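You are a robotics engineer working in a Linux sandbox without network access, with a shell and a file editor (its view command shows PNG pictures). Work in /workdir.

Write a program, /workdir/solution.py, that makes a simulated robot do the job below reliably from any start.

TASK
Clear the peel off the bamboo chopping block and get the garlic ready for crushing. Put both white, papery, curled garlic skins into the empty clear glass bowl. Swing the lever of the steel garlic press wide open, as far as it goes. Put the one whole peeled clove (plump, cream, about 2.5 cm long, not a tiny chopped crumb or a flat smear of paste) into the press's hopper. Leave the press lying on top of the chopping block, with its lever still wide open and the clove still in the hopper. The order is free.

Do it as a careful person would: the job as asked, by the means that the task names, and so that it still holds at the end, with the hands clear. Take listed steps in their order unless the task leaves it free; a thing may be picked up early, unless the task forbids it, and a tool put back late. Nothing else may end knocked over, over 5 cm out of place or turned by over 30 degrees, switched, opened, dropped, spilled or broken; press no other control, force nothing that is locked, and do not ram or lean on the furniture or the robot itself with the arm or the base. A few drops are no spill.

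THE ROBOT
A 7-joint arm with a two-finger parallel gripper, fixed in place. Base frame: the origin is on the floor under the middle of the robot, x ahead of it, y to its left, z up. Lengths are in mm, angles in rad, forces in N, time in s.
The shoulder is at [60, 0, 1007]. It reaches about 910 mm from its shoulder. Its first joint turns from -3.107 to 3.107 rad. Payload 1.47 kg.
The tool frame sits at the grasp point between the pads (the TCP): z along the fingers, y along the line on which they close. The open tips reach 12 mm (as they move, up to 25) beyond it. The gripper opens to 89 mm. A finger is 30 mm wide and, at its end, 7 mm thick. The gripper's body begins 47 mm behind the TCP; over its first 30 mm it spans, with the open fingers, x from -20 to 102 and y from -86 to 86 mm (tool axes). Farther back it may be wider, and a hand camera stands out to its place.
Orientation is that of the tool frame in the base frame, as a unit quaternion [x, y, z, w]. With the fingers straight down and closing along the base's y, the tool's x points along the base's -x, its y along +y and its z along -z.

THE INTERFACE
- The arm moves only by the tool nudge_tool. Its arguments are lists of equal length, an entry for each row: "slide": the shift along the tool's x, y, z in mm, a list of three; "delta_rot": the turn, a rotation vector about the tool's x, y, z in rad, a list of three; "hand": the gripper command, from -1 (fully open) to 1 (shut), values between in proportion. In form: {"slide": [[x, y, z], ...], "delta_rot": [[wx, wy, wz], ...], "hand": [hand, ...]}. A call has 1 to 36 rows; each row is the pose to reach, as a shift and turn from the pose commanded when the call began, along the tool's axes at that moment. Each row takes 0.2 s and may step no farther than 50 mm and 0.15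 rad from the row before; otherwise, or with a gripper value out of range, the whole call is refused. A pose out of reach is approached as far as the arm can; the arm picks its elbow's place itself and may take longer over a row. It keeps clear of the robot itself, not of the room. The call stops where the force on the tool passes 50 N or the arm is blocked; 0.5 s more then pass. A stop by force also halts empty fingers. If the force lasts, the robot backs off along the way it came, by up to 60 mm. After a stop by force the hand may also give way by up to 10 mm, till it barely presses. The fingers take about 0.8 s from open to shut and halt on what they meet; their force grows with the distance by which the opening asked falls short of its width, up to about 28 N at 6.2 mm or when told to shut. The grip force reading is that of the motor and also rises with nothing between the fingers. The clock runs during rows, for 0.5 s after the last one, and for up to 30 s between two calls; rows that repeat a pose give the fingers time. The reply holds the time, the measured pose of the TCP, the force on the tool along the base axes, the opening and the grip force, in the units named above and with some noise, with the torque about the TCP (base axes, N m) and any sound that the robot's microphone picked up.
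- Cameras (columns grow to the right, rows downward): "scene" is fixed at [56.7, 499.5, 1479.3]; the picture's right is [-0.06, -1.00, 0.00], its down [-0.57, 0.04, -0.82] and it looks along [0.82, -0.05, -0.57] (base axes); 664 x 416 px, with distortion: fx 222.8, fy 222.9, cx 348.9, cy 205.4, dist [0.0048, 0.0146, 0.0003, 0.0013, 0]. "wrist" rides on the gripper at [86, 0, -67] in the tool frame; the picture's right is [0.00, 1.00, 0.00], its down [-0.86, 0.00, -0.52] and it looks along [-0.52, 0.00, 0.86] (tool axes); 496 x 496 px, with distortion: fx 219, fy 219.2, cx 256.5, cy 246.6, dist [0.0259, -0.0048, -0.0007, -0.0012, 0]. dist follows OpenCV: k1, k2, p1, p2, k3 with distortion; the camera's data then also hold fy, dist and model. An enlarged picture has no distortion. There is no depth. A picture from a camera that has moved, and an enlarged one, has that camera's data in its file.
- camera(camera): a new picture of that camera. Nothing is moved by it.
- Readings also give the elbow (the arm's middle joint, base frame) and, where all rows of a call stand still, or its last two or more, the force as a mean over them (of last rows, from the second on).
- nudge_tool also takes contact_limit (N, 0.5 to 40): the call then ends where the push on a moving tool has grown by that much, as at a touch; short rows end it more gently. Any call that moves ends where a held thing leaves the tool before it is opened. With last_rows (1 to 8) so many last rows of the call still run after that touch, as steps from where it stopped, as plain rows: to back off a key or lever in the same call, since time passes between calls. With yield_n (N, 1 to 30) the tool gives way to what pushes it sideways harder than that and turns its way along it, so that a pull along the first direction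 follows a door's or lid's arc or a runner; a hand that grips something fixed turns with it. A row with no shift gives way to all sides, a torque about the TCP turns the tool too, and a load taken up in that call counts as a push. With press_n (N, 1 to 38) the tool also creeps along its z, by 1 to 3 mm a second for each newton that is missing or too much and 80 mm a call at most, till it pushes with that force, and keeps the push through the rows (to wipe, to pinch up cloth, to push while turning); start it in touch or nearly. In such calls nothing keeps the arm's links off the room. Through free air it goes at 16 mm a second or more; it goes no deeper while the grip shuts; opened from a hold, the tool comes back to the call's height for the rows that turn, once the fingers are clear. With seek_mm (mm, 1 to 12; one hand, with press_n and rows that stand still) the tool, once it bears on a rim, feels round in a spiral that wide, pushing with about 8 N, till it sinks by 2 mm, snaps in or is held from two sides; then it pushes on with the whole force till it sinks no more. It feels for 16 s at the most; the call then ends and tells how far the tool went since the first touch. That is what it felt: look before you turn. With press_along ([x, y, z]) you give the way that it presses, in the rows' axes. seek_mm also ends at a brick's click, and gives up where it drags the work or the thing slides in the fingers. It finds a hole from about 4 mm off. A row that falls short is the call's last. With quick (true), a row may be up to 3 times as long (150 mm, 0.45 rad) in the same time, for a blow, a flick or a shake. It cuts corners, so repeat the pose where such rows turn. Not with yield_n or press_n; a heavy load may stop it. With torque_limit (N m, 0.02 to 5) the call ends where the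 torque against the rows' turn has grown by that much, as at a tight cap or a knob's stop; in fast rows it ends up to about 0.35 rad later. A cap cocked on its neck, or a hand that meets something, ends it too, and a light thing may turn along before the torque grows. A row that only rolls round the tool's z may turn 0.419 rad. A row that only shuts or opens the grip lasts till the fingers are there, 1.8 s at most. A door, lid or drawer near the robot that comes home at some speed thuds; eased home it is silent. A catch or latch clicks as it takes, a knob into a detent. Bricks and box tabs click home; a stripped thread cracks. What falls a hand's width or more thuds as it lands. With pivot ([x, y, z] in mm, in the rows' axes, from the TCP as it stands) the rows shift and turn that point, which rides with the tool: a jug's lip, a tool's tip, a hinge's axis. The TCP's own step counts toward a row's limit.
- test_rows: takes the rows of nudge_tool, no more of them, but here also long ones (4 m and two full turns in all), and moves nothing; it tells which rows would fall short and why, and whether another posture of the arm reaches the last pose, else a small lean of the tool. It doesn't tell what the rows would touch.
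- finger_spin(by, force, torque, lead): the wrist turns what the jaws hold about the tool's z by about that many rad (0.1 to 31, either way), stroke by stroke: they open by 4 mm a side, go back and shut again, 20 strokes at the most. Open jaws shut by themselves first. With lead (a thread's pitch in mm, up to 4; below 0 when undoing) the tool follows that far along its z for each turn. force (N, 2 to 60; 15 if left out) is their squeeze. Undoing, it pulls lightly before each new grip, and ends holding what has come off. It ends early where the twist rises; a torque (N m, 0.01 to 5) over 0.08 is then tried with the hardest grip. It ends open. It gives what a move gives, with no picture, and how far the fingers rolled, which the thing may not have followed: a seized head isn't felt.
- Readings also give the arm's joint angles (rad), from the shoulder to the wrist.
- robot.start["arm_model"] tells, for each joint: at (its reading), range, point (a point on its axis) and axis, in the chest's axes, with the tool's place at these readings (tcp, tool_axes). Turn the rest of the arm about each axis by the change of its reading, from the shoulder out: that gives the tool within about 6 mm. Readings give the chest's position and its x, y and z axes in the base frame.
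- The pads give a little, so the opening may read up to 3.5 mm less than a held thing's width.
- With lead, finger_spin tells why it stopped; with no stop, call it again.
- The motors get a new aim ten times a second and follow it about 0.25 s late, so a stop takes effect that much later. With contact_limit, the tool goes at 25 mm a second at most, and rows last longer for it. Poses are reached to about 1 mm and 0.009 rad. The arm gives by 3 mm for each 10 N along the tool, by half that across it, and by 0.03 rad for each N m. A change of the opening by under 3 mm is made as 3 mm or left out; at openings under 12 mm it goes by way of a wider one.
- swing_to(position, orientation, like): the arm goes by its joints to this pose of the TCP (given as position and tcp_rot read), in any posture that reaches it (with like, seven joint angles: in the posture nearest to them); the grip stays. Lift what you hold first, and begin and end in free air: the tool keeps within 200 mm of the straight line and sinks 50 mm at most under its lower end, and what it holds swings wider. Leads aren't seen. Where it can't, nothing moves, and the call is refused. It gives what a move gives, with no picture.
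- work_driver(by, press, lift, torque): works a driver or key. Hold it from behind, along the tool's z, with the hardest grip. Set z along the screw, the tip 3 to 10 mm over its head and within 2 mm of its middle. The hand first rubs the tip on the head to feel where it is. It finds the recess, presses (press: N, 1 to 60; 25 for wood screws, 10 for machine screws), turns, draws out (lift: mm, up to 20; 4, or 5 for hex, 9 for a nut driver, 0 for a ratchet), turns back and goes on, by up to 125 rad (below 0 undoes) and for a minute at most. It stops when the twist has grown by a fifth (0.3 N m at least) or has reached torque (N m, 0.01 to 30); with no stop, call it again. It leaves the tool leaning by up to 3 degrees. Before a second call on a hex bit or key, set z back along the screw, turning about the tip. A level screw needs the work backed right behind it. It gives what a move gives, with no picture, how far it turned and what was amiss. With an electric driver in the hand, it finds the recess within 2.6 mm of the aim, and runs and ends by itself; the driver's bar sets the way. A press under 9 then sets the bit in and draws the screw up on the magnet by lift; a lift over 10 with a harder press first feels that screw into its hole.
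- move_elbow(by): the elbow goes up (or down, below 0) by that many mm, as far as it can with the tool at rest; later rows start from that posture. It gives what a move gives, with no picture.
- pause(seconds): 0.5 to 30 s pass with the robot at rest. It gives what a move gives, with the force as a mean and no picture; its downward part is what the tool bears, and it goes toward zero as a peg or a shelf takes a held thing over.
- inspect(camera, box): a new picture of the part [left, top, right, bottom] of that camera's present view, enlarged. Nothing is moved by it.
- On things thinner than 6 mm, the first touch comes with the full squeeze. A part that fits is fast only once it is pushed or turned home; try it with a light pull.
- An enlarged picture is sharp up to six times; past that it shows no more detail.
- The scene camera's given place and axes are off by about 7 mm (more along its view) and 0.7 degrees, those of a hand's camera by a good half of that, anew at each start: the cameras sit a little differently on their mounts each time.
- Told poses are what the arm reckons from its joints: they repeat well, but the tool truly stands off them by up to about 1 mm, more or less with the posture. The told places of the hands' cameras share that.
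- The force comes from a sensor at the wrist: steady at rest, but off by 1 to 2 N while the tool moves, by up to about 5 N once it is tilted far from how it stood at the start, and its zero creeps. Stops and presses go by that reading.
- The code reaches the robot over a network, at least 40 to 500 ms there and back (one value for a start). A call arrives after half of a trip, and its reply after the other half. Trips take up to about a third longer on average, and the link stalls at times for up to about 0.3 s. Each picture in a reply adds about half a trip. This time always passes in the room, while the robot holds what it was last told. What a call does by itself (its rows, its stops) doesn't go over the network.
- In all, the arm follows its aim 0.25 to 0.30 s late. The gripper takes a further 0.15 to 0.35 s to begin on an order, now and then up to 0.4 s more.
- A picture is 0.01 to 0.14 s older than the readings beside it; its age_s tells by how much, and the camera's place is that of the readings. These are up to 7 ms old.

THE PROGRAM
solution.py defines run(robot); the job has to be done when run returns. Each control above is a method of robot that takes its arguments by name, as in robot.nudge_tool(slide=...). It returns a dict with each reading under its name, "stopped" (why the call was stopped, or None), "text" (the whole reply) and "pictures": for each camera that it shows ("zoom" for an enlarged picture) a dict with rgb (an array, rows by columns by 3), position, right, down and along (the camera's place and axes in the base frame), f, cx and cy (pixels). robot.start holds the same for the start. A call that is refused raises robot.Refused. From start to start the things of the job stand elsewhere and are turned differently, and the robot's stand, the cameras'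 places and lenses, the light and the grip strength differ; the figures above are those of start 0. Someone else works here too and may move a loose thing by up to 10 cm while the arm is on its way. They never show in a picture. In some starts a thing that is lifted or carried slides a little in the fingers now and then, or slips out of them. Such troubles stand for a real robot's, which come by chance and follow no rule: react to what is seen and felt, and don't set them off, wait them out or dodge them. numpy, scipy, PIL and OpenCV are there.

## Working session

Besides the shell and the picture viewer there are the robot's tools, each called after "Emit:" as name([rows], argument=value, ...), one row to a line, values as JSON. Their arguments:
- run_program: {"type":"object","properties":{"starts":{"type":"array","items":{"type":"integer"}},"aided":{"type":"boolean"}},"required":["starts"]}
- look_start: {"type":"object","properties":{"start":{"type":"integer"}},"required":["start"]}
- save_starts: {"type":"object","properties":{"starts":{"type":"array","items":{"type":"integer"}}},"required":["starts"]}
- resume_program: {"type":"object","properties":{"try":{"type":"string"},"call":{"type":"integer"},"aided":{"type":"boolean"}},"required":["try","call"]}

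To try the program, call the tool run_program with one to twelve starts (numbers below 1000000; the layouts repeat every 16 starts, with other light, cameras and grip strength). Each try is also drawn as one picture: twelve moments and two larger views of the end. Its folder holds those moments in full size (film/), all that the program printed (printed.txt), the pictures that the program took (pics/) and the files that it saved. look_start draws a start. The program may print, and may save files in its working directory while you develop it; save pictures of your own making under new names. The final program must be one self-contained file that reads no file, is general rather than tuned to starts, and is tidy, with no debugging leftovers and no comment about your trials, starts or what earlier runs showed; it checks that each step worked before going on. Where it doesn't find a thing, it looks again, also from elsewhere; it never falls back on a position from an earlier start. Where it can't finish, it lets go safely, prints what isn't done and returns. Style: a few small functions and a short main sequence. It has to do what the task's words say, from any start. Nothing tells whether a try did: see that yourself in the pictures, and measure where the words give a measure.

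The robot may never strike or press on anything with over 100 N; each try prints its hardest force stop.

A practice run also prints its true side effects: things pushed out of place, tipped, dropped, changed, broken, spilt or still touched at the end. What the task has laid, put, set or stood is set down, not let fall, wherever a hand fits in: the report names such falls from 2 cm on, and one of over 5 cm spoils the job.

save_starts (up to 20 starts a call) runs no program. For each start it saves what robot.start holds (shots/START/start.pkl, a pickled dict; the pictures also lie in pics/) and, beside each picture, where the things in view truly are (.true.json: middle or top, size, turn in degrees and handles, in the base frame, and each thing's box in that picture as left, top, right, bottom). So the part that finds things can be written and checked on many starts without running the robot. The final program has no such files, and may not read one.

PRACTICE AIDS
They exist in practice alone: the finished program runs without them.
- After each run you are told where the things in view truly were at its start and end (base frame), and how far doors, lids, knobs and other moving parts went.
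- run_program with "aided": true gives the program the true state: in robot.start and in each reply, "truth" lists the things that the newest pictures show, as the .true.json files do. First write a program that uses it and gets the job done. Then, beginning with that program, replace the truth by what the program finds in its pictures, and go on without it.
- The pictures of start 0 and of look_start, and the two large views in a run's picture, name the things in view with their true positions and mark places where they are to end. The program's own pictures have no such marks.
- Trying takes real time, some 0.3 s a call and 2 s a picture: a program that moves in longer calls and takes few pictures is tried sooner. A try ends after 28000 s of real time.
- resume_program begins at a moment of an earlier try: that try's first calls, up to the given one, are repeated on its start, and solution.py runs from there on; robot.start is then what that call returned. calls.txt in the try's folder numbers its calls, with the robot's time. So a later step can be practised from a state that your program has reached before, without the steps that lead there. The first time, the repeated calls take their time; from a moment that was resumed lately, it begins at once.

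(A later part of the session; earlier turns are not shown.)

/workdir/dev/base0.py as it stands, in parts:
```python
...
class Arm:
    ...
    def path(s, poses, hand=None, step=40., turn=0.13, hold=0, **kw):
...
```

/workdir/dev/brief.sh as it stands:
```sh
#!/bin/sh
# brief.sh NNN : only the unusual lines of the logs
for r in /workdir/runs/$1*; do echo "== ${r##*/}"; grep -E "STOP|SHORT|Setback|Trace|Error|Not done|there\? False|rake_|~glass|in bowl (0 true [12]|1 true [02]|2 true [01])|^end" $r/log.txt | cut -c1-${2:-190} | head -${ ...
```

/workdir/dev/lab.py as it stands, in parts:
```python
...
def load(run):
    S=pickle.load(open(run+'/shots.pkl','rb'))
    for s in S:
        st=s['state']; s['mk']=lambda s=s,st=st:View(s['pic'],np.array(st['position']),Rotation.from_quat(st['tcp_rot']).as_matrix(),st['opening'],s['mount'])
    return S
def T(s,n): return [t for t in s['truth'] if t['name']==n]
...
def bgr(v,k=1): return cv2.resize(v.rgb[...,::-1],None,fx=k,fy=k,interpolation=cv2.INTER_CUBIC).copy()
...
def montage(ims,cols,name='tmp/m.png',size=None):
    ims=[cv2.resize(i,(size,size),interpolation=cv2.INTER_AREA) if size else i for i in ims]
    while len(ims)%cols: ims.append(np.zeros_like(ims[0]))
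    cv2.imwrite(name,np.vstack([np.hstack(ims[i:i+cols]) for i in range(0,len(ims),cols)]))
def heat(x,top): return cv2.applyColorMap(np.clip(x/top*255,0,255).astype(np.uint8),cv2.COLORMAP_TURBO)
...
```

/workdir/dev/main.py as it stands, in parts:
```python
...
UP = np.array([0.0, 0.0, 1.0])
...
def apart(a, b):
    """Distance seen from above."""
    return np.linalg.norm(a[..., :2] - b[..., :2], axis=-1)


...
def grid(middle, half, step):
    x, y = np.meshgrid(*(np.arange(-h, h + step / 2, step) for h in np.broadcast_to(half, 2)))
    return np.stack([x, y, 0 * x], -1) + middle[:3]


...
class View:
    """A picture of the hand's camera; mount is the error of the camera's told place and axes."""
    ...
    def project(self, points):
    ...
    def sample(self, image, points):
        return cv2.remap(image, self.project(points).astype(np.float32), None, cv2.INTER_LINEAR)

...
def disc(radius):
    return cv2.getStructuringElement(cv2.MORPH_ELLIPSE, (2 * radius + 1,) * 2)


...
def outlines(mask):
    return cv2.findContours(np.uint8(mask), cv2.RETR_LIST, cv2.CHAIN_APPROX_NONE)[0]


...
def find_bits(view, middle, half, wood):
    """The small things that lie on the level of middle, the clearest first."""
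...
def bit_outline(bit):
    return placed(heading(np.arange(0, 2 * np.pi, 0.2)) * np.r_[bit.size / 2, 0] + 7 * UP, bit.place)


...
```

Emit:
run_program(starts=[2021,2024,2025,2026,2027,2028,2029,2030,2031,2032,2033,2034], aided=true)

```text
start 2021: the program ran to its end; ended at 294 s after 145 calls; force stops 0; side effects: none; picture: runs/036_start2021/film.png
truly, at the start (base frame, mm): garlic skin middle [645.0, 269.0, 929.0], turned -99.0 degrees; glass scraps bowl middle [631.0, -16.0, 913.0], turned 39.0 degrees; garlic skin middle [446.0, 177.0, 931.0], turned 130.0 degrees; garlic press lever middle [422.0, -163.0, 916.0], turned to -0.0 degrees (shut 0.0, open 140.0); peeled garlic clove middle [568.0, 324.0, 930.0], turned -90.0 degrees; garlic press hopper top [429.0, -106.0, 885.0], turned -98.0 degrees; garlic press middle [421.0, -168.0, 901.0], turned -98.0 degrees; chopping block top top [568.0, 324.0, 923.0], turned -90.0 degrees; garlic paste middle [422.0, 263.0, 925.0]; garlic paste middle [439.0, 301.0, 925.0]; garlic paste middle [410.0, 331.0, 924.0]
truly, at the end (base frame, mm): garlic skin middle [646.0, -16.0, 891.0], turned -167.0 degrees; glass scraps bowl middle [631.0, -16.0, 913.0], turned 39.0 degrees; garlic skin middle [619.0, -16.0, 893.0], turned -174.0 degrees; garlic press lever middle [486.0, 73.0, 1012.0], turned to 140.0 degrees (shut 0.0, open 140.0); peeled garlic clove middle [490.0, 164.0, 935.0], turned -119.0 degrees; garlic press hopper top [488.0, 161.0, 927.0], turned 89.0 degrees; garlic press middle [490.0, 224.0, 944.0], turned 89.0 degrees; chopping block top top [568.0, 324.0, 923.0], turned -90.0 degrees; crumb of garlic middle [452.0, 218.0, 925.0], turned -90.0 degrees;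 crumb of garlic middle [428.0, 243.0, 925.0], turned -90.0 degrees; garlic paste middle [422.0, 263.0, 925.0]; garlic paste middle [439.0, 301.0, 925.0]; garlic paste middle [410.0, 331.0, 924.0]; crumb of garlic middle [466.0, 348.0, 926.0], turned -90.0 degrees; crumb of garlic middle [454.0, 364.0, 925.0], turned -90.0 degrees; crumb of garlic middle [466.0, 383.0, 927.0], turned -90.0 degrees
truly, parts that move: garlic press lever turns from 0 (shut) to 140 (open) degrees: -0 at the start, -0 to 140 on the way, 140 at the end
Done: both skins in the bowl, the press on the block, the lever wide open, the clove in the hopper.
end 280s, 31 pictures, elbow (1123.9, 188.1) q [1.2 1.1 1.2 2.5 1.2 2.3 2.3] swings 23 102s

start 2024: the program ran to its end; ended at 303 s after 189 calls; force stops 0; side effects: none; picture: runs/036_start2024/film.png
truly, at the start (base frame, mm): garlic skin middle [742.0, 164.0, 929.0], turned 16.0 degrees; glass scraps bowl middle [770.0, -50.0, 913.0], turned -90.0 degrees; garlic skin middle [754.0, 128.0, 931.0], turned 110.0 degrees; garlic press lever middle [600.0, -207.0, 916.0], turned to -0.0 degrees (shut 0.0, open 140.0); peeled garlic clove middle [668.0, 274.0, 930.0], turned -90.0 degrees; garlic press hopper top [600.0, -149.0, 885.0], turned -90.0 degrees; garlic press middle [600.0, -212.0, 901.0], turned -90.0 degrees; chopping block top top [668.0, 274.0, 923.0], turned -90.0 degrees; garlic paste middle [522.0, 213.0, 925.0]
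truly, at the end (base frame, mm): garlic skin middle [752.0, -48.0, 891.0], turned 16.0 degrees; glass scraps bowl middle [770.0, -50.0, 913.0], turned -90.0 degrees; garlic skin middle [789.0, -51.0, 893.0], turned -173.0 degrees; garlic press lever middle [627.0, 44.0, 1012.0], turned to 140.0 degrees (shut 0.0, open 140.0); peeled garlic clove middle [616.0, 134.0, 933.0], turned -52.0 degrees; garlic press hopper top [612.0, 131.0, 927.0], turned 99.0 degrees; garlic press middle [602.0, 193.0, 944.0], turned 99.0 degrees; chopping block top top [668.0, 274.0, 923.0], turned -90.0 degrees; crumb of garlic middle [552.0, 168.0, 925.0], turned -90.0 degrees; crumb of garlic middle [528.0, 193.0, 925.0], turned -90.0 degrees; garlic paste middle [522.0, 213.0, 925.0]; garlic paste middle [539.0, 251.0, 925.0]; garlic paste middle [510.0, 281.0, 924.0]; crumb of garlic middle [566.0, 298.0, 926.0], turned -90.0 degrees; crumb of garlic middle [554.0, 314.0, 925.0], turned -90.0 degrees; crumb of garlic middle [566.0, 333.0, 927.0], turned -90.0 degrees
truly, parts that move: garlic press lever turns from 0 (shut) to 140 (open) degrees: -0 at the start, -0 to 140 on the way, 140 at the end; top utensil unit drawer slides from 0 (shut) to 475 (open) mm: 0 at the start, 0 to 0 on the way, 0 at the end
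Setback: the thing slid away between the fingers.
Done: both skins in the bowl, the press on the block, the lever wide open, the clove in the hopper.
end 299s, 40 pictures, elbow (1105.9, 216.2) q [1.1 1.1 0.5 2.2 1.3 2.2 2. ] swings 30 98s

start 2025: the program ran to its end; ended at 268 s after 146 calls; force stops 0; side effects: none; picture: runs/036_start2025/film.png
truly, at the start (base frame, mm): garlic skin middle [460.0, -26.0, 929.0], turned 38.0 degrees; glass scraps bowl middle [620.0, -150.0, 913.0], turned -90.0 degrees; garlic skin middle [628.0, 242.0, 931.0], turned -142.0 degrees; garlic press lever middle [476.0, -215.0, 916.0], turned to -0.0 degrees (shut 0.0, open 140.0); peeled garlic clove middle [517.0, 174.0, 930.0], turned -90.0 degrees; garlic press hopper top [499.0, -162.0, 885.0], turned -113.0 degrees; garlic press middle [474.0, -220.0, 901.0], turned -113.0 degrees; chopping block top top [518.0, 174.0, 923.0], turned -90.0 degrees
truly, at the end (base frame, mm): garlic skin middle [605.0, -146.0, 891.0], turned 7.0 degrees; glass scraps bowl middle [620.0, -150.0, 913.0], turned -90.0 degrees; garlic skin middle [645.0, -156.0, 893.0], turned 166.0 degrees; garlic press lever middle [448.0, 383.0, 1012.0], turned to 140.0 degrees (shut 0.0, open 140.0); peeled garlic clove middle [505.0, 318.0, 933.0], turned 22.0 degrees; garlic press hopper top [504.0, 315.0, 927.0], turned -50.0 degrees; garlic press middle [545.0, 266.0, 944.0], turned -50.0 degrees; chopping block top top [518.0, 174.0, 923.0], turned -90.0 degrees; crumb of garlic middle [416.0, 233.0, 927.0], turned -90.0 degrees; crumb of garlic middle [404.0, 214.0, 925.0], turned -90.0 degrees; crumb of garlic middle [416.0, 198.0, 926.0], turned -90.0 degrees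; garlic paste middle [360.0, 181.0, 924.0]; garlic paste middle [389.0, 152.0, 925.0]; garlic paste middle [372.0, 113.0, 925.0]; bamboo chopping block middle [518.0, 174.0, 901.0], turned -90.0 degrees; hob power key middle [445.0, 545.0, 885.0], slid to -0.0 (shut 0.0, open 2.0)
truly, parts that move: garlic press lever turns from 0 (shut) to 140 (open) degrees: -0 at the start, -0 to 140 on the way, 140 at the end; hob power key slides from 0 (shut) to 2 (open) mm: -0 at the start, -0 to -0 on the way, -0 at the end; minus key slides from 0 (shut) to 2 (open) mm: -0 at the start, -0 to -0 on the way, -0 at the end; plus key slides from 0 (shut) to 2 (open) mm: -0 at the start, -0 to -0 on the way, -0 at the end; front right zone key slides from 0 (shut) to 2 (open) mm: -0 at the start, -0 to -0 on the way, -0 at the end; back right zone key slides from 0 (shut) to 2 (open) mm: -0 at the start, -0 to -0 on the way, -0 at the end
Done: both skins in the bowl, the press on the block, the lever wide open, the clove in the hopper.
end 263s, 31 pictures, elbow (1100.0, 341.1) q [1.4 1.1 0.5 2.4 1.3 2.2 2.1] swings 22 85s

start 2026: the program ran to its end; ended at 300 s after 169 calls; force stops 0; side effects: none; picture: runs/036_start2026/film.png
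truly, at the start (base frame, mm): garlic skin middle [495.0, 187.0, 929.0], turned 110.0 degrees; glass scraps bowl middle [559.0, -265.0, 913.0], turned 165.0 degrees; garlic skin middle [618.0, 182.0, 931.0], turned 145.0 degrees; garlic press lever middle [376.0, -197.0, 916.0], turned to -0.0 degrees (shut 0.0, open 140.0); peeled garlic clove middle [467.0, 124.0, 930.0], turned -90.0 degrees; garlic press hopper top [419.0, -158.0, 885.0], turned -138.0 degrees; garlic press middle [372.0, -200.0, 901.0], turned -138.0 degrees; chopping block top top [468.0, 124.0, 923.0], turned -90.0 degrees; garlic paste middle [310.0, 131.0, 924.0]; garlic paste middle [339.0, 102.0, 925.0]; garlic paste middle [322.0, 63.0, 925.0]; crumb of garlic middle [328.0, 43.0, 925.0], turned -90.0 degrees; crumb of garlic middle [366.0, 148.0, 926.0], turned -90.0 degrees; crumb of garlic middle [354.0, 164.0, 925.0], turned -90.0 degrees; crumb of garlic middle [365.0, 183.0, 927.0], turned -90.0 degrees; bamboo chopping block middle [468.0, 124.0, 901.0], turned -90.0 degrees
truly, at the end (base frame, mm): garlic skin middle [542.0, -258.0, 891.0], turned -9.0 degrees; glass scraps bowl middle [559.0, -265.0, 913.0], turned 165.0 degrees; garlic skin middle [575.0, -274.0, 893.0], turned 167.0 degrees; garlic press lever middle [325.0, 306.0, 1012.0], turned to 140.0 degrees (shut 0.0, open 140.0); peeled garlic clove middle [406.0, 258.0, 933.0], turned -169.0 degrees; garlic press hopper top [401.0, 261.0, 927.0], turned -30.0 degrees; garlic press middle [456.0, 229.0, 944.0], turned -30.0 degrees; chopping block top top [468.0, 124.0, 923.0], turned -90.0 degrees; crumb of garlic middle [354.0, 164.0, 925.0], turned -90.0 degrees; crumb of garlic middle [366.0, 183.0, 927.0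], turned -90.0 degrees; garlic paste middle [310.0, 131.0, 924.0]; crumb of garlic middle [366.0, 148.0, 926.0], turned -90.0 degrees; garlic paste middle [339.0, 102.0, 925.0]; garlic paste middle [322.0, 63.0, 925.0]; crumb of garlic middle [328.0, 43.0, 925.0], turned -90.0 degrees; crumb of garlic middle [351.0, 18.0, 925.0], turned -90.0 degrees
truly, parts that move: garlic press lever turns from 0 (shut) to 140 (open) degrees: -0 at the start, -0 to 140 on the way, 140 at the end; hob power key slides from 0 (shut) to 2 (open) mm: -0 at the start, -0 to -0 on the way, -0 at the end; salt mill top turns from 0 (shut) to 360 (open) degrees: 0 at the start, 0 to 0 on the way, 0 at the end; minus key slides from 0 (shut) to 2 (open) mm: -0 at the start, -0 to -0 on the way, -0 at the end
Setback: the thing slid away between the fingers.
Done: both skins in the bowl, the press on the block, the lever wide open, the clove in the hopper.
end 287s, 36 pictures, elbow (1118.0, 334.9) q [1.  1.3 1.  2.5 1.1 2.3 2.3] swings 26 100s

start 2027: the program ran to its end; ended at 322 s after 221 calls; force stops 0; side effects: none; picture: runs/036_start2027/film.png
truly, at the start (base frame, mm): garlic skin middle [563.0, 246.0, 929.0], turned 161.0 degrees; glass scraps bowl middle [652.0, -240.0, 913.0], turned -124.0 degrees; garlic skin middle [479.0, 128.0, 931.0], turned -48.0 degrees; garlic press lever middle [461.0, -351.0, 916.0], turned to -0.0 degrees (shut 0.0, open 140.0); peeled garlic clove middle [567.0, 174.0, 930.0], turned -90.0 degrees; garlic press hopper top [474.0, -295.0, 885.0], turned -103.0 degrees; garlic press middle [460.0, -356.0, 901.0], turned -103.0 degrees; chopping block top top [567.0, 174.0, 923.0], turned -90.0 degrees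; crumb of garlic middle [428.0, 93.0, 925.0], turned -90.0 degrees; garlic paste middle [422.0, 113.0, 925.0]; garlic paste middle [439.0, 152.0, 925.0]; garlic paste middle [410.0, 181.0, 924.0]; crumb of garlic middle [466.0, 198.0, 926.0], turned -90.0 degrees; crumb of garlic middle [454.0, 214.0, 925.0], turned -90.0 degrees; crumb of garlic middle [465.0, 233.0, 927.0], turned -90.0 degrees; bamboo chopping block middle [567.0, 174.0, 901.0], turned -90.0 degrees
truly, at the end (base frame, mm): garlic skin middle [664.0, -245.0, 891.0], turned 167.0 degrees; glass scraps bowl middle [652.0, -240.0, 913.0], turned -123.0 degrees; garlic skin middle [638.0, -228.0, 894.0], turned -13.0 degrees; garlic press lever middle [477.0, -25.0, 1012.0], turned to 140.0 degrees (shut 0.0, open 140.0); peeled garlic clove middle [480.0, 65.0, 935.0], turned 53.0 degrees; garlic press hopper top [478.0, 64.0, 927.0], turned 90.0 degrees; garlic press middle [478.0, 127.0, 944.0], turned 90.0 degrees; chopping block top top [568.0, 174.0, 923.0], turned -90.0 degrees; crumb of garlic middle [428.0, 93.0, 925.0], turned -90.0 degrees; garlic paste middle [422.0, 113.0, 925.0]; crumb of garlic middle [451.0, 68.0, 925.0], turned -90.0 degrees; garlic paste middle [439.0, 152.0, 925.0]; garlic paste middle [410.0, 181.0, 924.0]; crumb of garlic middle [457.0, 195.0, 926.0], turned -39.0 degrees; crumb of garlic middle [454.0, 214.0, 925.0], turned -90.0 degrees; crumb of garlic middle [465.0, 233.0, 927.0], turned -90.0 degrees
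truly, parts that move: garlic press lever turns from 0 (shut) to 140 (open) degrees: -0 at the start, -0 to 140 on the way, 140 at the end; top utensil unit drawer slides from 0 (shut) to 475 (open) mm: 0 at the start, 0 to 0 on the way, 0 at the end; dial turns from 0 (shut) to 355 (open) degrees: 0 at the start, 0 to 0 on the way, 0 at the end; second utensil unit drawer slides from 0 (shut) to 475 (open) mm: 0 at the start, 0 to 0 on the way, 0 at the end
Setback: no skin was found.
Not done: both skins in the bowl.
end 319s, 55 pictures, elbow (1147.9, 73.9) q [1.5 1.1 1.7 2.4 0.6 2.3 2.3] swings 47 131s

start 2028: the program ran to its end; ended at 278 s after 147 calls; force stops 0; side effects: none; picture: runs/036_start2028/film.png
truly, at the start (base frame, mm): garlic skin middle [628.0, -33.0, 929.0], turned 144.0 degrees; glass scraps bowl middle [709.0, -230.0, 913.0], turned -114.0 degrees; garlic skin middle [578.0, -1.0, 931.0], turned -89.0 degrees; garlic press lever middle [497.0, -294.0, 916.0], turned to -0.0 degrees (shut 0.0, open 140.0); peeled garlic clove middle [617.0, 174.0, 930.0], turned -90.0 degrees; garlic press hopper top [474.0, -347.0, 885.0], turned 67.0 degrees; garlic press middle [499.0, -289.0, 901.0], turned 67.0 degrees; chopping block top top [618.0, 174.0, 923.0], turned -90.0 degrees; garlic paste middle [472.0, 113.0, 925.0]; crumb of garlic middle [478.0, 93.0, 925.0], turned -90.0 degrees; garlic paste middle [460.0, 181.0, 924.0]; garlic paste middle [489.0, 151.0, 925.0]; crumb of garlic middle [504.0, 214.0, 925.0], turned -90.0 degrees; crumb of garlic middle [516.0, 198.0, 926.0], turned -90.0 degrees; crumb of garlic middle [515.0, 233.0, 927.0], turned -90.0 degrees; bamboo chopping block middle [618.0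, 174.0, 901.0], turned -90.0 degrees
truly, at the end (base frame, mm): garlic skin middle [730.0, -242.0, 891.0], turned 102.0 degrees; glass scraps bowl middle [709.0, -230.0, 913.0], turned -114.0 degrees; garlic skin middle [695.0, -225.0, 893.0], turned 168.0 degrees; garlic press lever middle [588.0, -10.0, 1012.0], turned to 140.0 degrees (shut 0.0, open 140.0); peeled garlic clove middle [571.0, 71.0, 933.0], turned -107.0 degrees; garlic press hopper top [574.0, 78.0, 927.0], turned 99.0 degrees; garlic press middle [565.0, 140.0, 944.0], turned 99.0 degrees; chopping block top top [618.0, 174.0, 923.0], turned -90.0 degrees; crumb of garlic middle [478.0, 93.0, 925.0], turned -90.0 degrees; garlic paste middle [472.0, 113.0, 925.0]; crumb of garlic middle [502.0, 68.0, 925.0], turned -90.0 degrees; garlic paste middle [489.0, 151.0, 925.0]; garlic paste middle [460.0, 181.0, 924.0]; crumb of garlic middle [516.0, 198.0, 926.0], turned -90.0 degrees; crumb of garlic middle [504.0, 214.0, 925.0], turned -90.0 degrees; crumb of garlic middle [516.0, 233.0, 927.0], turned -90.0 degrees
truly, parts that move: garlic press lever turns from 0 (shut) to 140 (open) degrees: -0 at the start, -0 to 140 on the way, 140 at the end; dial turns from 0 (shut) to 355 (open) degrees: 0 at the start, 0 to 0 on the way, 0 at the end; top utensil unit drawer slides from 0 (shut) to 475 (open) mm: 0 at the start, 0 to 0 on the way, 0 at the end
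Setback: what was carried slipped out.
Done: both skins in the bowl, the press on the block, the lever wide open, the clove in the hopper.
end 274s, 31 pictures, elbow (1110.0, 288.0) q [1.  1.  0.4 2.3 1.3 2.3 2.2] swings 23 95s

start 2029: the program ran to its end; ended at 280 s after 148 calls; force stops 0; side effects: none; picture: runs/036_start2029/film.png
truly, at the start (base frame, mm): garlic skin middle [579.0, 380.0, 929.0], turned 29.0 degrees; glass scraps bowl middle [557.0, -56.0, 913.0], turned 93.0 degrees; garlic skin middle [518.0, 100.0, 931.0], turned -33.0 degrees; garlic press lever middle [560.0, -265.0, 917.0], turned to -0.0 degrees (shut 0.0, open 140.0); peeled garlic clove middle [518.0, 274.0, 930.0], turned -90.0 degrees; garlic press hopper top [513.0, -297.0, 885.0], turned 34.0 degrees; garlic press middle [565.0, -262.0, 901.0], turned 34.0 degrees; chopping block top top [518.0, 274.0, 923.0], turned -90.0 degrees; garlic paste middle [360.0, 281.0, 924.0]; garlic paste middle [372.0, 213.0, 925.0]; garlic paste middle [389.0, 252.0, 925.0]; crumb of garlic middle [416.0, 298.0, 926.0], turned -90.0 degrees; crumb of garlic middle [415.0, 333.0, 927.0], turned -90.0 degrees; bamboo chopping block middle [518.0, 274.0, 901.0], turned -90.0 degrees
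truly, at the end (base frame, mm): garlic skin middle [579.0, -56.0, 892.0], turned 19.0 degrees; glass scraps bowl middle [557.0, -56.0, 913.0], turned 93.0 degrees; garlic skin middle [540.0, -55.0, 893.0], turned 3.0 degrees; garlic press lever middle [345.0, 481.0, 1012.0], turned to 140.0 degrees (shut 0.0, open 140.0); peeled garlic clove middle [416.0, 427.0, 933.0], turned -39.0 degrees; garlic press hopper top [417.0, 429.0, 927.0], turned -36.0 degrees; garlic press middle [468.0, 392.0, 944.0], turned -36.0 degrees; chopping block top top [518.0, 274.0, 923.0], turned -90.0 degrees; garlic paste middle [360.0, 281.0, 924.0]; crumb of garlic middle [404.0, 314.0, 925.0], turned -90.0 degrees; crumb of garlic middle [416.0, 333.0, 927.0], turned -90.0 degrees; crumb of garlic middle [416.0, 298.0, 926.0], turned -90.0 degrees; garlic paste middle [389.0, 252.0, 925.0]; garlic paste middle [372.0, 213.0, 925.0]; crumb of garlic middle [378.0, 193.0, 925.0], turned -90.0 degrees; crumb of garlic middle [402.0, 168.0, 925.0], turned -90.0 degrees
truly, parts that move: garlic press lever turns from 0 (shut) to 140 (open) degrees: -0 at the start, -0 to 140 on the way, 140 at the end; dial turns from 0 (shut) to 355 (open) degrees: 0 at the start, 0 to 0 on the way, 0 at the end; hob power key slides from 0 (shut) to 2 (open) mm: -0 at the start, -0 to -0 on the way, -0 at the end; minus key slides from 0 (shut) to 2 (open) mm: -0 at the start, -0 to -0 on the way, -0 at the end
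Done: both skins in the bowl, the press on the block, the lever wide open, the clove in the hopper.
end 276s, 31 pictures, elbow (1092.0, 343.0) q [1.6 1.1 0.8 2.3 1.4 2.2 2.1] swings 23 91s

start 2030: the program ran to its end; ended at 313 s after 171 calls; force stops 0; side effects: none; picture: runs/036_start2030/film.png
truly, at the start (base frame, mm): garlic skin middle [474.0, -37.0, 929.0], turned -147.0 degrees; glass scraps bowl middle [577.0, -188.0, 913.0], turned -88.0 degrees; garlic skin middle [623.0, 151.0, 931.0], turned 0.0 degrees; garlic press lever middle [496.0, -374.0, 917.0], turned to -0.0 degrees (shut 0.0, open 140.0); peeled garlic clove middle [517.0, 124.0, 930.0], turned -90.0 degrees; garlic press hopper top [457.0, -417.0, 885.0], turned 48.0 degrees; garlic press middle [499.0, -370.0, 901.0], turned 48.0 degrees; chopping block top top [518.0, 124.0, 923.0], turned -90.0 degrees
truly, at the end (base frame, mm): garlic skin middle [590.0, -192.0, 891.0], turned 171.0 degrees; glass scraps bowl middle [577.0, -188.0, 913.0], turned -88.0 degrees; garlic skin middle [557.0, -183.0, 893.0], turned -10.0 degrees; garlic press lever middle [472.0, 334.0, 1012.0], turned to 140.0 degrees (shut 0.0, open 140.0); peeled garlic clove middle [525.0, 260.0, 933.0], turned 178.0 degrees; garlic press hopper top [523.0, 262.0, 927.0], turned -55.0 degrees; garlic press middle [559.0, 210.0, 944.0], turned -55.0 degrees; chopping block top top [518.0, 124.0, 923.0], turned -90.0 degrees; crumb of garlic middle [416.0, 183.0, 927.0], turned -90.0 degrees; crumb of garlic middle [404.0, 164.0, 925.0], turned -90.0 degrees; crumb of garlic middle [416.0, 148.0, 926.0], turned -90.0 degrees; garlic paste middle [360.0, 131.0, 924.0]; garlic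 paste middle [389.0, 102.0, 925.0]; garlic paste middle [372.0, 63.0, 925.0]; bamboo chopping block middle [518.0, 124.0, 901.0], turned -90.0 degrees; crumb of garlic middle [401.0, 18.0, 925.0], turned -90.0 degrees
truly, parts that move: garlic press lever turns from 0 (shut) to 140 (open) degrees: -0 at the start, -0 to 140 on the way, 140 at the end; hob power key slides from 0 (shut) to 2 (open) mm: -0 at the start, -0 to -0 on the way, -0 at the end; minus key slides from 0 (shut) to 2 (open) mm: -0 at the start, -0 to -0 on the way, -0 at the end; plus key slides from 0 (shut) to 2 (open) mm: -0 at the start, -0 to -0 on the way, -0 at the end; front right zone key slides from 0 (shut) to 2 (open) mm: -0 at the start, -0 to -0 on the way, -0 at the end; back right zone key slides from 0 (shut) to 2 (open) mm: -0 at the start, -0 to -0 on the way, -0 at the end; front left zone key slides from 0 (shut) to 2 (open) mm: -0 at the start, -0 to -0 on the way, -0 at the end
Setback: the thing slid away between the fingers.
Done: both skins in the bowl, the press on the block, the lever wide open, the clove in the hopper.
end 308s, 36 pictures, elbow (1095.9, 337.0) q [1.3 1.1 0.6 2.4 1.3 2.3 2.2] swings 27 104s

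start 2031: the program ran to its end; ended at 302 s after 147 calls; force stops 0; side effects: none; picture: runs/036_start2031/film.png
truly, at the start (base frame, mm): garlic skin middle [524.0, 351.0, 929.0], turned 130.0 degrees; glass scraps bowl middle [584.0, -68.0, 913.0], turned 94.0 degrees; garlic skin middle [603.0, 240.0, 931.0], turned -80.0 degrees; garlic press lever middle [463.0, -58.0, 916.0], turned to -0.0 degrees (shut 0.0, open 140.0); peeled garlic clove middle [518.0, 274.0, 930.0], turned -90.0 degrees; garlic press hopper top [459.0, -1.0, 885.0], turned -86.0 degrees; garlic press middle [463.0, -64.0, 901.0], turned -86.0 degrees; chopping block top top [518.0, 274.0, 923.0], turned -90.0 degrees; crumb of garlic middle [378.0, 193.0, 925.0], turned -90.0 degrees; garlic paste middle [372.0, 213.0, 925.0]; garlic paste middle [389.0, 252.0, 925.0]; garlic paste middle [360.0, 281.0, 924.0]; crumb of garlic middle [416.0, 298.0, 926.0], turned -90.0 degrees; crumb of garlic middle [404.0, 314.0, 925.0], turned -90.0 degrees; crumb of garlic middle [415.0, 333.0, 927.0], turned -90.0 degrees; bamboo chopping block middle [518.0, 274.0, 901.0], turned -90.0 degrees
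truly, at the end (base frame, mm): garlic skin middle [568.0, -66.0, 891.0], turned 10.0 degrees; glass scraps bowl middle [584.0, -68.0, 913.0], turned 94.0 degrees; garlic skin middle [604.0, -71.0, 893.0], turned -176.0 degrees; garlic press lever middle [430.0, 67.0, 1012.0], turned to 140.0 degrees (shut 0.0, open 140.0); peeled garlic clove middle [438.0, 152.0, 933.0], turned -84.0 degrees; garlic press hopper top [439.0, 155.0, 927.0], turned 84.0 degrees; garlic press middle [445.0, 217.0, 944.0], turned 84.0 degrees; chopping block top top [518.0, 274.0, 923.0], turned -90.0 degrees; crumb of garlic middle [378.0, 193.0, 925.0], turned -90.0 degrees; crumb of garlic middle [402.0, 168.0, 925.0], turned -90.0 degrees; garlic paste middle [372.0, 213.0, 925.0]; garlic paste middle [389.0, 252.0, 925.0]; garlic paste middle [360.0, 281.0, 924.0]; crumb of garlic middle [416.0, 298.0, 926.0], turned -90.0 degrees; crumb of garlic middle [404.0, 314.0, 925.0], turned -90.0 degrees; crumb of garlic middle [416.0, 333.0, 927.0], turned -90.0 degrees
truly, parts that move: garlic press lever turns from 0 (shut) to 140 (open) degrees: -0 at the start, -0 to 140 on the way, 140 at the end
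Done: both skins in the bowl, the press on the block, the lever wide open, the clove in the hopper.
end 288s, 31 pictures, elbow (1125.9, 188.1) q [1.2 1.1 1.4 2.4 0.6 2.2 2.3] swings 23 106s

start 2032: the program ran to its end; ended at 342 s after 191 calls; force stops 0; side effects: none; picture: runs/036_start2032/film.png
truly, at the start (base frame, mm): garlic skin middle [738.0, 218.0, 929.0], turned 116.0 degrees; glass scraps bowl middle [709.0, -84.0, 913.0], turned -90.0 degrees; garlic skin middle [574.0, 294.0, 931.0], turned 179.0 degrees; garlic press lever middle [563.0, -265.0, 916.0], turned to -0.0 degrees (shut 0.0, open 140.0); peeled garlic clove middle [618.0, 274.0, 930.0], turned -90.0 degrees; garlic press hopper top [613.0, -237.0, 884.0], turned -151.0 degrees; garlic press middle [558.0, -268.0, 901.0], turned -151.0 degrees; chopping block top top [618.0, 274.0, 923.0], turned -90.0 degrees; garlic paste middle [472.0, 213.0, 925.0]; garlic paste middle [489.0, 251.0, 925.0]
truly, at the end (base frame, mm): garlic skin middle [691.0, -80.0, 891.0], turned -168.0 degrees; glass scraps bowl middle [709.0, -84.0, 913.0], turned -90.0 degrees; garlic skin middle [725.0, -84.0, 893.0], turned -178.0 degrees; garlic press lever middle [571.0, 36.0, 1012.0], turned to 140.0 degrees (shut 0.0, open 140.0); peeled garlic clove middle [571.0, 123.0, 933.0], turned -61.0 degrees; garlic press hopper top [565.0, 125.0, 927.0], turned 94.0 degrees; garlic press middle [561.0, 188.0, 944.0], turned 94.0 degrees; chopping block top top [618.0, 274.0, 923.0], turned -90.0 degrees; crumb of garlic middle [502.0, 168.0, 925.0], turned -90.0 degrees; crumb of garlic middle [478.0, 193.0, 925.0], turned -90.0 degrees; garlic paste middle [472.0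, 213.0, 925.0]; garlic paste middle [489.0, 251.0, 925.0]; garlic paste middle [460.0, 281.0, 924.0]; crumb of garlic middle [516.0, 298.0, 926.0], turned -90.0 degrees; crumb of garlic middle [504.0, 314.0, 925.0], turned -90.0 degrees; crumb of garlic middle [516.0, 333.0, 927.0], turned -90.0 degrees
truly, parts that move: garlic press lever turns from 0 (shut) to 140 (open) degrees: -0 at the start, -0 to 140 on the way, 140 at the end; top utensil unit drawer slides from 0 (shut) to 475 (open) mm: 0 at the start, 0 to 0 on the way, 0 at the end; dial turns from 0 (shut) to 355 (open) degrees: 0 at the start, 0 to 0 on the way, 0 at the end; second utensil unit drawer slides from 0 (shut) to 475 (open) mm: 0 at the start, 0 to 0 on the way, 0 at the end
Setback: what was carried slipped out.
Done: both skins in the bowl, the press on the block, the lever wide open, the clove in the hopper.
end 328s, 41 pictures, elbow (1104.0, 216.0) q [1.1 1.1 0.5 2.3 1.3 2.3 2.1] swings 31 113s

start 2033: the program ran to its end; ended at 302 s after 145 calls; force stops 0; side effects: none; picture: runs/036_start2033/film.png
truly, at the start (base frame, mm): garlic skin middle [523.0, 136.0, 929.0], turned 40.0 degrees; glass scraps bowl middle [603.0, -27.0, 913.0], turned 114.0 degrees; garlic skin middle [583.0, 365.0, 931.0], turned 172.0 degrees; garlic press lever middle [518.0, -187.0, 916.0], turned to -0.0 degrees (shut 0.0, open 140.0); peeled garlic clove middle [518.0, 324.0, 930.0], turned -90.0 degrees; garlic press hopper top [461.0, -195.0, 885.0], turned 8.0 degrees; garlic press middle [523.0, -187.0, 901.0], turned 8.0 degrees; chopping block top top [518.0, 324.0, 923.0], turned -90.0 degrees; kitchen paper sheet middle [490.0, -330.0, 880.0],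 its own corners [[379.0, -226.0, 880.0], [391.0, -445.0, 880.0], [601.0, -434.0, 880.0], [589.0, -215.0, 880.0]], 100% lying open
truly, at the end (base frame, mm): garlic skin middle [624.0, -28.0, 891.0], turned 15.0 degrees; glass scraps bowl middle [603.0, -27.0, 913.0], turned 114.0 degrees; garlic skin middle [591.0, -26.0, 894.0], turned -175.0 degrees; garlic press lever middle [367.0, 310.0, 1012.0], turned to 140.0 degrees (shut 0.0, open 140.0); peeled garlic clove middle [441.0, 262.0, 935.0], turned -24.0 degrees; garlic press hopper top [439.0, 259.0, 927.0], turned -35.0 degrees; garlic press middle [490.0, 223.0, 944.0], turned -35.0 degrees; chopping block top top [518.0, 324.0, 923.0], turned -90.0 degrees; crumb of garlic middle [402.0, 218.0, 925.0], turned -90.0 degrees; crumb of garlic middle [378.0, 243.0, 925.0], turned -90.0 degrees; garlic paste middle [372.0, 263.0, 925.0]; garlic paste middle [389.0, 302.0, 925.0]; garlic paste middle [360.0, 331.0, 924.0]; crumb of garlic middle [416.0, 348.0, 926.0], turned -90.0 degrees; crumb of garlic middle [404.0, 364.0, 925.0], turned -90.0 degrees; crumb of garlic middle [416.0, 383.0, 927.0], turned -90.0 degrees
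truly, parts that move: garlic press lever turns from 0 (shut) to 140 (open) degrees: -0 at the start, -0 to 140 on the way, 140 at the end; dial turns from 0 (shut) to 355 (open) degrees: 0 at the start, 0 to 0 on the way, 0 at the end
Done: both skins in the bowl, the press on the block, the lever wide open, the clove in the hopper.
end 288s, 31 pictures, elbow (1106.9, 338.1) q [1.  1.1 1.1 2.4 1.3 2.4 2.2] swings 22 97s

start 2034: the program ran to its end; ended at 281 s after 147 calls; force stops 0; side effects: none; picture: runs/036_start2034/film.png
truly, at the start (base frame, mm): garlic skin middle [627.0, 50.0, 929.0], turned -98.0 degrees; glass scraps bowl middle [532.0, -163.0, 913.0], turned 114.0 degrees; garlic skin middle [613.0, 132.0, 931.0], turned -180.0 degrees; garlic press lever middle [351.0, -219.0, 916.0], turned to -0.0 degrees (shut 0.0, open 140.0); peeled garlic clove middle [467.0, 224.0, 930.0], turned -90.0 degrees; garlic press hopper top [325.0, -270.0, 885.0], turned 62.0 degrees; garlic press middle [354.0, -214.0, 901.0], turned 62.0 degrees; chopping block top top [468.0, 224.0, 923.0], turned -90.0 degrees; crumb of garlic middle [366.0, 248.0, 926.0], turned -90.0 degrees; crumb of garlic middle [365.0, 283.0, 927.0], turned -90.0 degrees; crumb of garlic middle [354.0, 264.0, 925.0], turned -90.0 degrees; garlic paste middle [339.0, 202.0, 925.0]; garlic paste middle [310.0, 231.0, 924.0]; garlic paste middle [322.0, 163.0, 925.0]; crumb of garlic middle [328.0, 143.0, 925.0], turned -90.0 degrees; crumb of garlic middle [352.0, 118.0, 925.0], turned -90.0 degrees
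truly, at the end (base frame, mm): garlic skin middle [519.0, -159.0, 891.0], turned -177.0 degrees; glass scraps bowl middle [532.0, -163.0, 913.0], turned 114.0 degrees; garlic skin middle [547.0, -172.0, 893.0], turned 173.0 degrees; garlic press lever middle [372.0, 422.0, 1012.0], turned to 140.0 degrees (shut 0.0, open 140.0); peeled garlic clove middle [441.0, 364.0, 935.0], turned -20.0 degrees; garlic press hopper top [438.0, 364.0, 927.0], turned -41.0 degrees; garlic press middle [486.0, 322.0, 944.0], turned -41.0 degrees; chopping block top top [468.0, 224.0, 923.0], turned -90.0 degrees; crumb of garlic middle [365.0, 283.0, 927.0], turned -90.0 degrees; crumb of garlic middle [366.0, 248.0, 926.0], turned -90.0 degrees; crumb of garlic middle [354.0, 264.0, 925.0], turned -90.0 degrees; garlic paste middle [310.0, 231.0, 924.0]; garlic paste middle [339.0, 202.0, 925.0]; garlic paste middle [322.0, 163.0, 925.0]; bamboo chopping block middle [468.0, 224.0, 901.0], turned -90.0 degrees; hob power key middle [395.0, 595.0, 885.0], slid to -0.0 (shut 0.0, open 2.0)
truly, parts that move: garlic press lever turns from 0 (shut) to 140 (open) degrees: -0 at the start, -0 to 140 on the way, 140 at the end; top utensil unit drawer slides from 0 (shut) to 475 (open) mm: 0 at the start, 0 to 0 on the way, 0 at the end; hob power key slides from 0 (shut) to 2 (open) mm: -0 at the start, -0 to -0 on the way, -0 at the end; minus key slides from 0 (shut) to 2 (open) mm: -0 at the start, -0 to -0 on the way, -0 at the end; plus key slides from 0 (shut) to 2 (open) mm: -0 at the start, -0 to -0 on the way, -0 at the end
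Done: both skins in the bowl, the press on the block, the lever wide open, the clove in the hopper.
end 277s, 31 pictures, elbow (1093.1, 345.1) q [1.6 1.2 1.8 2.5 1.5 2.4 2.1] swings 22 89s
```

```bash
cd /workdir && dev/brief.sh 036 | grep -v "^end"
```

```text
== 036_start2021
== 036_start2024
[56s #37] rake_closer
      STOP row 3: the held thing left the tool; the commande [741. 164. 952.] 17.6 4.0
Setback: the thing slid away between the fingers.
== 036_start2025
== 036_start2026
      STOP row 3: the held thing left the tool; the commande [494. 188. 948.] 20.5 1.9
Setback: the thing slid away between the fingers.
== 036_start2027
   in bowl 1 true 2
Setback: no skin was found.
Not done: both skins in the bowl.
== 036_start2028
      STOP row 5: the held thing left the tool; the commande [ 719. -235.  938.] 13.4 0.0
Setback: what was carried slipped out.
== 036_start2029
== 036_start2030
      STOP row 3: the held thing left the tool; the commande [626. 150. 948.] 14.0 2.1
Setback: the thing slid away between the fingers.
== 036_start2031
== 036_start2032
      STOP row 3: the held thing left the tool; the commande [573. 292. 948.] 13.6 12.0
[109s #65] rake_closer
      STOP row 5: the held thing left the tool; the commande [694. 105. 979.] 15.7 0.1
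Setback: what was carried slipped out.
      STOP row 11: the held thing left the tool; the command [695. -83. 915.] 16.5 0.2
== 036_start2033
   in bowl 2 true 1
== 036_start2034
```

```bash
cd /workdir && grep -v "   bit" runs/036_start2027/log.txt | cut -c1-150 | head -32; cat > tmp/bowls.py <<'E'
exec(open('dev/lab.py').read())
import os
out=[]
for r in sorted(glob.glob('runs/0*')):
    if r[5:8]<'020' or not os.path.exists(r+'/shots.pkl'): continue
    for n,s in enumerate(load(r)):
        if s['tag']=='count_skins_in_bowl' and s['truth']:
            k=s['kitchen']; true=sum(apart(np.array(t['centre']),k['bowl'])<60 for t in T(s,'garlic skin'))
            out.append(dict(run=r[5:],n=n,true=true,s={a:b for a,b in s.items() if a!='mk'}))
pickle.dump(out,open('tmp/bowls.pkl','wb')); print(len(out))
E
python3 tmp/bowls.py; cat > tmp/c.py <<'E'
exec(open('dev/lab.py').read())
B=pickle.load(open('tmp/bowls.pkl','rb'))
def mk(s): st=s['state']; return View(s['pic'],np.array(st['position']),Rotation.from_quat(st['tcp_rot']).as_matrix(),st['opening'],s['mount'])
for b in B:
    s=b['s']; floor=s['point']; v=mk(s)
    bits=find_bits(v,floor,65,s['kitchen']['wood'])
    b['bits']=[x for x in bits if apart(x.place, floor) < 42 and x.score > 4 and x.looks[4] < -0.05]
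    b['area']=sum(x.size.prod() for x in b['bits'])
for t in (0,1,2):
    A=np.sort([b['area'] for b in B if b['true']==t]).round(); print(t,len(A),A[:8],A[-8:])
bad=sorted([b for b in B if b['true']==1],key=lambda b:-b['area'])[:6]+sorted([b for b in B if b['true']==2],key=lambda b:b['area'])[:6]
ims=[]
for b in bad:
    v=mk(b['s']); im=bgr(v); print(b['run'],b['true'],[(x.size.round(),round(x.score)) for x in b['bits']])
    for x in b['bits']: cv2.polylines(im,[v.project(bit_outline(x)).astype(np.int32)],True,(0,0,255),1)
    ims.append(im)
montage(ims,4,size=340)
E
python3 tmp/c.py
```

```text
block [566.75 175.   923.52   0.  ] score 0.48 mount [-1.069 -1.035  1.774 -0.005  0.007 -0.007] [[567.0, 174.0, 923.0]]
   bowl [ 652. -240.  881.] 0.87 [-0.5 -0.2]
   in bowl 0 true 0
[42s #28] straddle
   lower -0.7 [563.4 243.7 922.8] lean 0.5 q7 0.941 open 33.3 0.1
   pinch 16.7 20.3 9.0 z 923.3
[63s #43] lay_in_bowl
      ~garlic skin now (664.0, -243.0, 961.0) [(167.0, 4)]
   there? True 0.73 [0.5  1.75 0.   0.07] [0.  1.5]
   lower -0.3 [ 663.8 -245.3  885.2] lean 0.2 q7 -0.072 open 20.3 8.6
      ~garlic skin now (663.0, -245.0, 891.0) [(168.0, 0)]
   bowl [ 651. -240.  881.] 0.87 [-0.8  0. ]
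   in bowl 1 true 1
[83s #55] straddle
   lower -0.7 [481.4 126.6 922.8] lean 0.3 q7 1.335 open 32.8 0.1
   pinch 10.5 15.2 12.2 z 923.3
[107s #72] lay_in_bowl
      ~garlic skin now (635.0, -235.0, 963.0) [(-11.0, 1)]
   there? True 0.68 [ 1.5  -0.25  0.    0.06] [ 0.8 -0.2]
   lower 8.5 [ 639.4 -235.4  894. ] lean 0.3 q7 -0.079 open 15.2 11.8
      ~garlic skin now (638.0, -227.0, 894.0) [(-14.0, 10)]
   bowl [ 651. -240.  881.] 0.87 [-0.8  0. ]
   in bowl 1 true 2
Setback: no skin was found.
   press [ 478.3  -270.2   880.52    4.5 ] 0.61 0.41 lie 0 0 lever 0 loaded False err [ 0.3 -0.4] 0.6deg true lever -0.0 tilt 0
[209s #160] move_press [476.87  34.92 923.52   1.57]
   there? True 0.43 [-0.75  2.    0.    0.01] err [-1.4 -1.3] 1.2deg true lever -0.0 tilt 0
   lower 0.6 [477.5  66.  930.1] lean 0.2 q7 1.648 open 33.9 27.9
      ~garlic press now (478.0, 123.0, 944.0) [(90.0, 0)]
   press [477.61  36.17 923.52   1.57] 0.6 0.48 lie 0 0 lever 0 loaded False err [1.2 0.3] -0.3deg true lever -0.0 tilt 0
[246s #176] swing_lever
   there? True 0.57 [ 0.5  -1.    0.    0.01] err [ 0.2 -0.1] 0.1deg true lever -0.0 tilt 0
270
0 128 [0 0 0 0 0 0 0 0] [0 0 0 0 0 0 0 0]
1 77 [458. 472. 487. 507. 515. 528. 535. 539.] [736. 749. 755. 760. 764. 795. 817. 842.]
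2 65 [ 474.  818.  905.  977.  984.  988.  997. 1019.] [2477. 2548. 2583. 2588. 2622. 2651. 2675. 2802.]
034_start2002 1 [(array([45., 19.]), 10)]
036_start2033 1 [(array([38., 21.]), 12)]
035_start2023 1 [(array([38., 21.]), 11)]
021_start32 1 [(array([35., 22.]), 11)]
036_start2029 1 [(array([38., 20.]), 10)]
034_start2008 1 [(array([35., 22.]), 10)]
036_start2027 2 [(array([27., 17.]), 5)]
025_start1007 2 [(array([27., 16.]), 5), (array([29., 14.]), 5)]
025_start1004 2 [(array([28., 18.]), 6), (array([29., 14.]), 5)]
036_start2028 2 [(array([29., 19.]), 6), (array([30., 14.]), 4)]
035_start2019 2 [(array([43., 23.]), 7)]
035_start2020 2 [(array([29., 19.]), 5), (array([30., 15.]), 5)]
```

View /workdir/tmp/m.png

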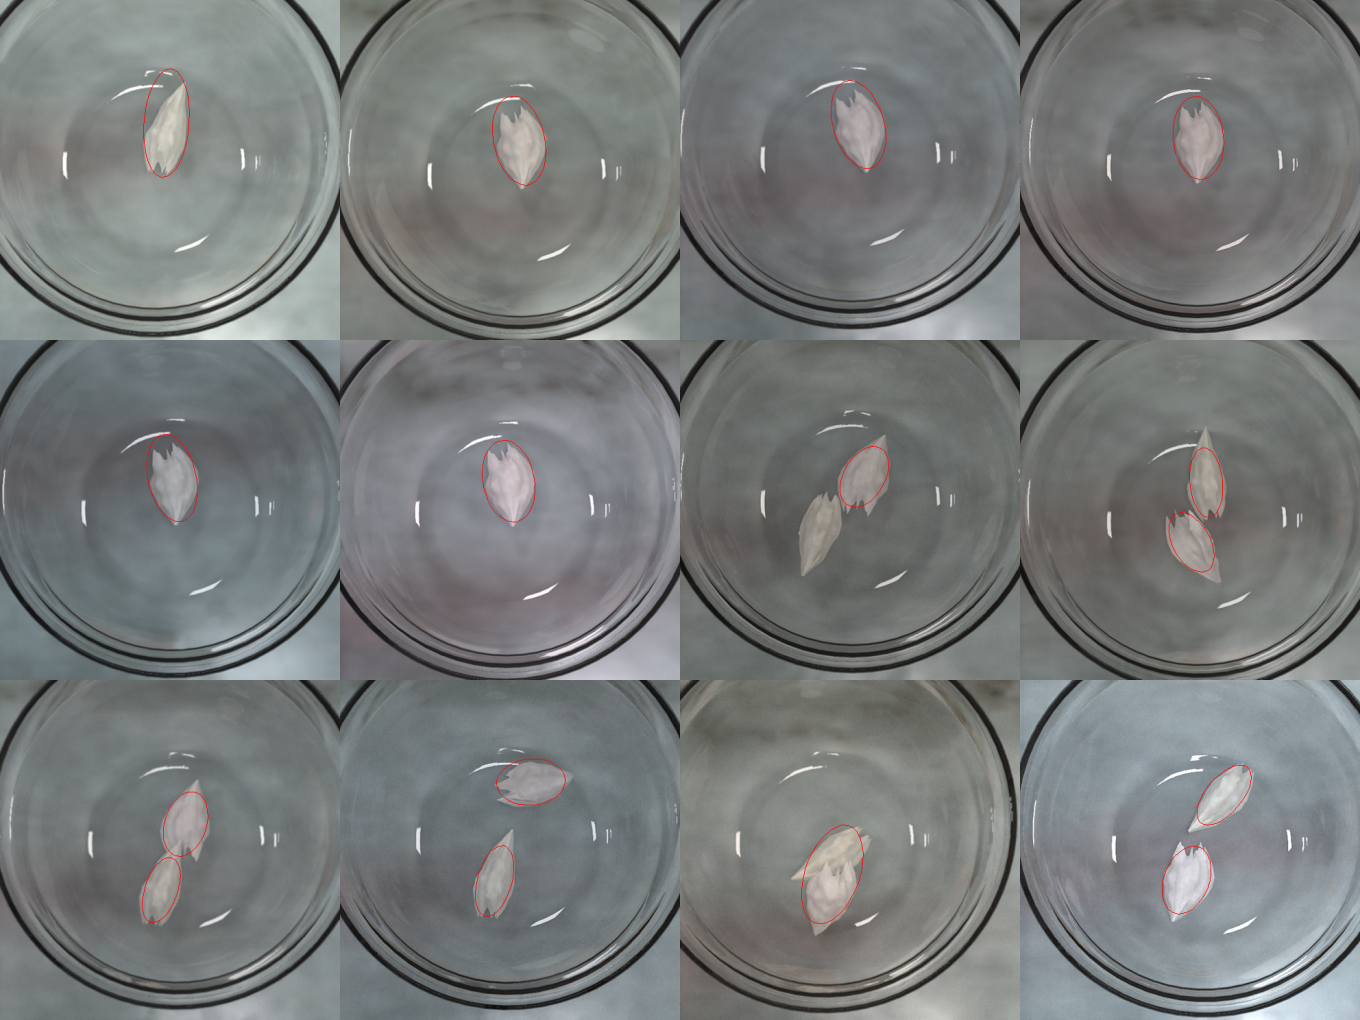

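```bash
cd /workdir && cat > tmp/c.py <<'E'
exec(open('dev/lab.py').read())
B=pickle.load(open('tmp/bowls.pkl','rb'))
def mk(s): st=s['state']; return View(s['pic'],np.array(st['position']),Rotation.from_quat(st['tcp_rot']).as_matrix(),st['opening'],s['mount'])
for b in B:
    s=b['s']; floor=s['point']; v=mk(s); pts=grid(floor+7*UP,60,0.5); b['light']=v.sample(v.tones,pts)[...,0].copy(); b['in']=apart(pts,floor)<45
def measure(b,thr,r0,r1):
    l=cv2.morphologyEx(b['light'],cv2.MORPH_OPEN,disc(r0))
    ground=cv2.medianBlur(np.uint8(np.clip((l-np.median(l))*200+128,0,255)),r1)/200-128/200+np.median(l)
    m=(l-ground>thr)&b['in']
    m=cv2.morphologyEx(np.uint8(m),cv2.MORPH_OPEN,disc(8))
    b['m']=m; b['d']=l-ground
    return m.sum()/4
for thr,r0,r1 in ((0.08,5,121),(0.1,5,121),(0.12,5,121),(0.15,5,121),(0.1,5,161),(0.12,5,101)):
    for b in B: b['area']=measure(b,thr,r0,r1)
    print(thr,r0,r1)
    for t in (0,1,2):
        A=np.sort([b['area'] for b in B if b['true']==t]).round(); print('  ',t,len(A),A[:6],A[-6:])
for b in B: b['area']=measure(b,0.12,5,121)
bad=sorted([b for b in B if b['true']==0],key=lambda b:-b['area'])[:2]+sorted([b for b in B if b['true']==1],key=lambda b:-b['area'])[:3]+sorted([b for b in B if b['true']==1],key=lambda b:b['area'])[:3]+sorted([b for b in B if b['true']==2],key=lambda b:b['area'])[:4]
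ims=[]
for b in bad:
    im=heat(b['d']+0.1,0.6); cv2.drawContours(im,outlines(b['m']),-1,(255,255,255),1); ims.append(im)
montage(ims,6,size=240)
E
python3 tmp/c.py
```

```text
0.08 5 121
   0 128 [0. 0. 0. 0. 0. 0.] [166. 166. 178. 178. 326. 356.]
   1 77 [319. 321. 324. 336. 342. 342.] [575. 595. 618. 619. 703. 704.]
   2 65 [719. 722. 728. 756. 758. 758.] [818. 840. 842. 879. 890. 924.]
0.1 5 121
   0 128 [0. 0. 0. 0. 0. 0.] [  0.  53.  60.  80.  94. 121.]
   1 77 [317. 317. 322. 326. 335. 336.] [433. 436. 436. 476. 477. 496.]
   2 65 [695. 706. 715. 720. 742. 744.] [800. 801. 802. 802. 803. 808.]
0.12 5 121
   0 128 [0. 0. 0. 0. 0. 0.] [0. 0. 0. 0. 0. 0.]
   1 77 [314. 315. 318. 318. 323. 330.] [423. 424. 426. 426. 428. 428.]
   2 65 [680. 685. 687. 698. 700. 712.] [789. 790. 790. 790. 791. 802.]
0.15 5 121
   0 128 [0. 0. 0. 0. 0. 0.] [0. 0. 0. 0. 0. 0.]
   1 77 [290. 290. 295. 297. 300. 303.] [412. 413. 416. 418. 418. 419.]
   2 65 [602. 624. 644. 645. 654. 654.] [761. 762. 769. 770. 777. 784.]
0.1 5 161
   0 128 [0. 0. 0. 0. 0. 0.] [345. 408. 427. 442. 510. 517.]
   1 77 [318. 318. 322. 326. 336. 340.] [657. 723. 742. 742. 778. 779.]
   2 65 [703. 711. 716. 747. 748. 759.] [810. 810. 810. 828. 859. 884.]
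0.12 5 101
   0 128 [0. 0. 0. 0. 0. 0.] [0. 0. 0. 0. 0. 0.]
   1 77 [314. 315. 315. 318. 319. 330.] [422. 423. 425. 428. 429. 430.]
   2 65 [678. 683. 687. 702. 703. 705.] [786. 788. 789. 790. 790. 802.]
```

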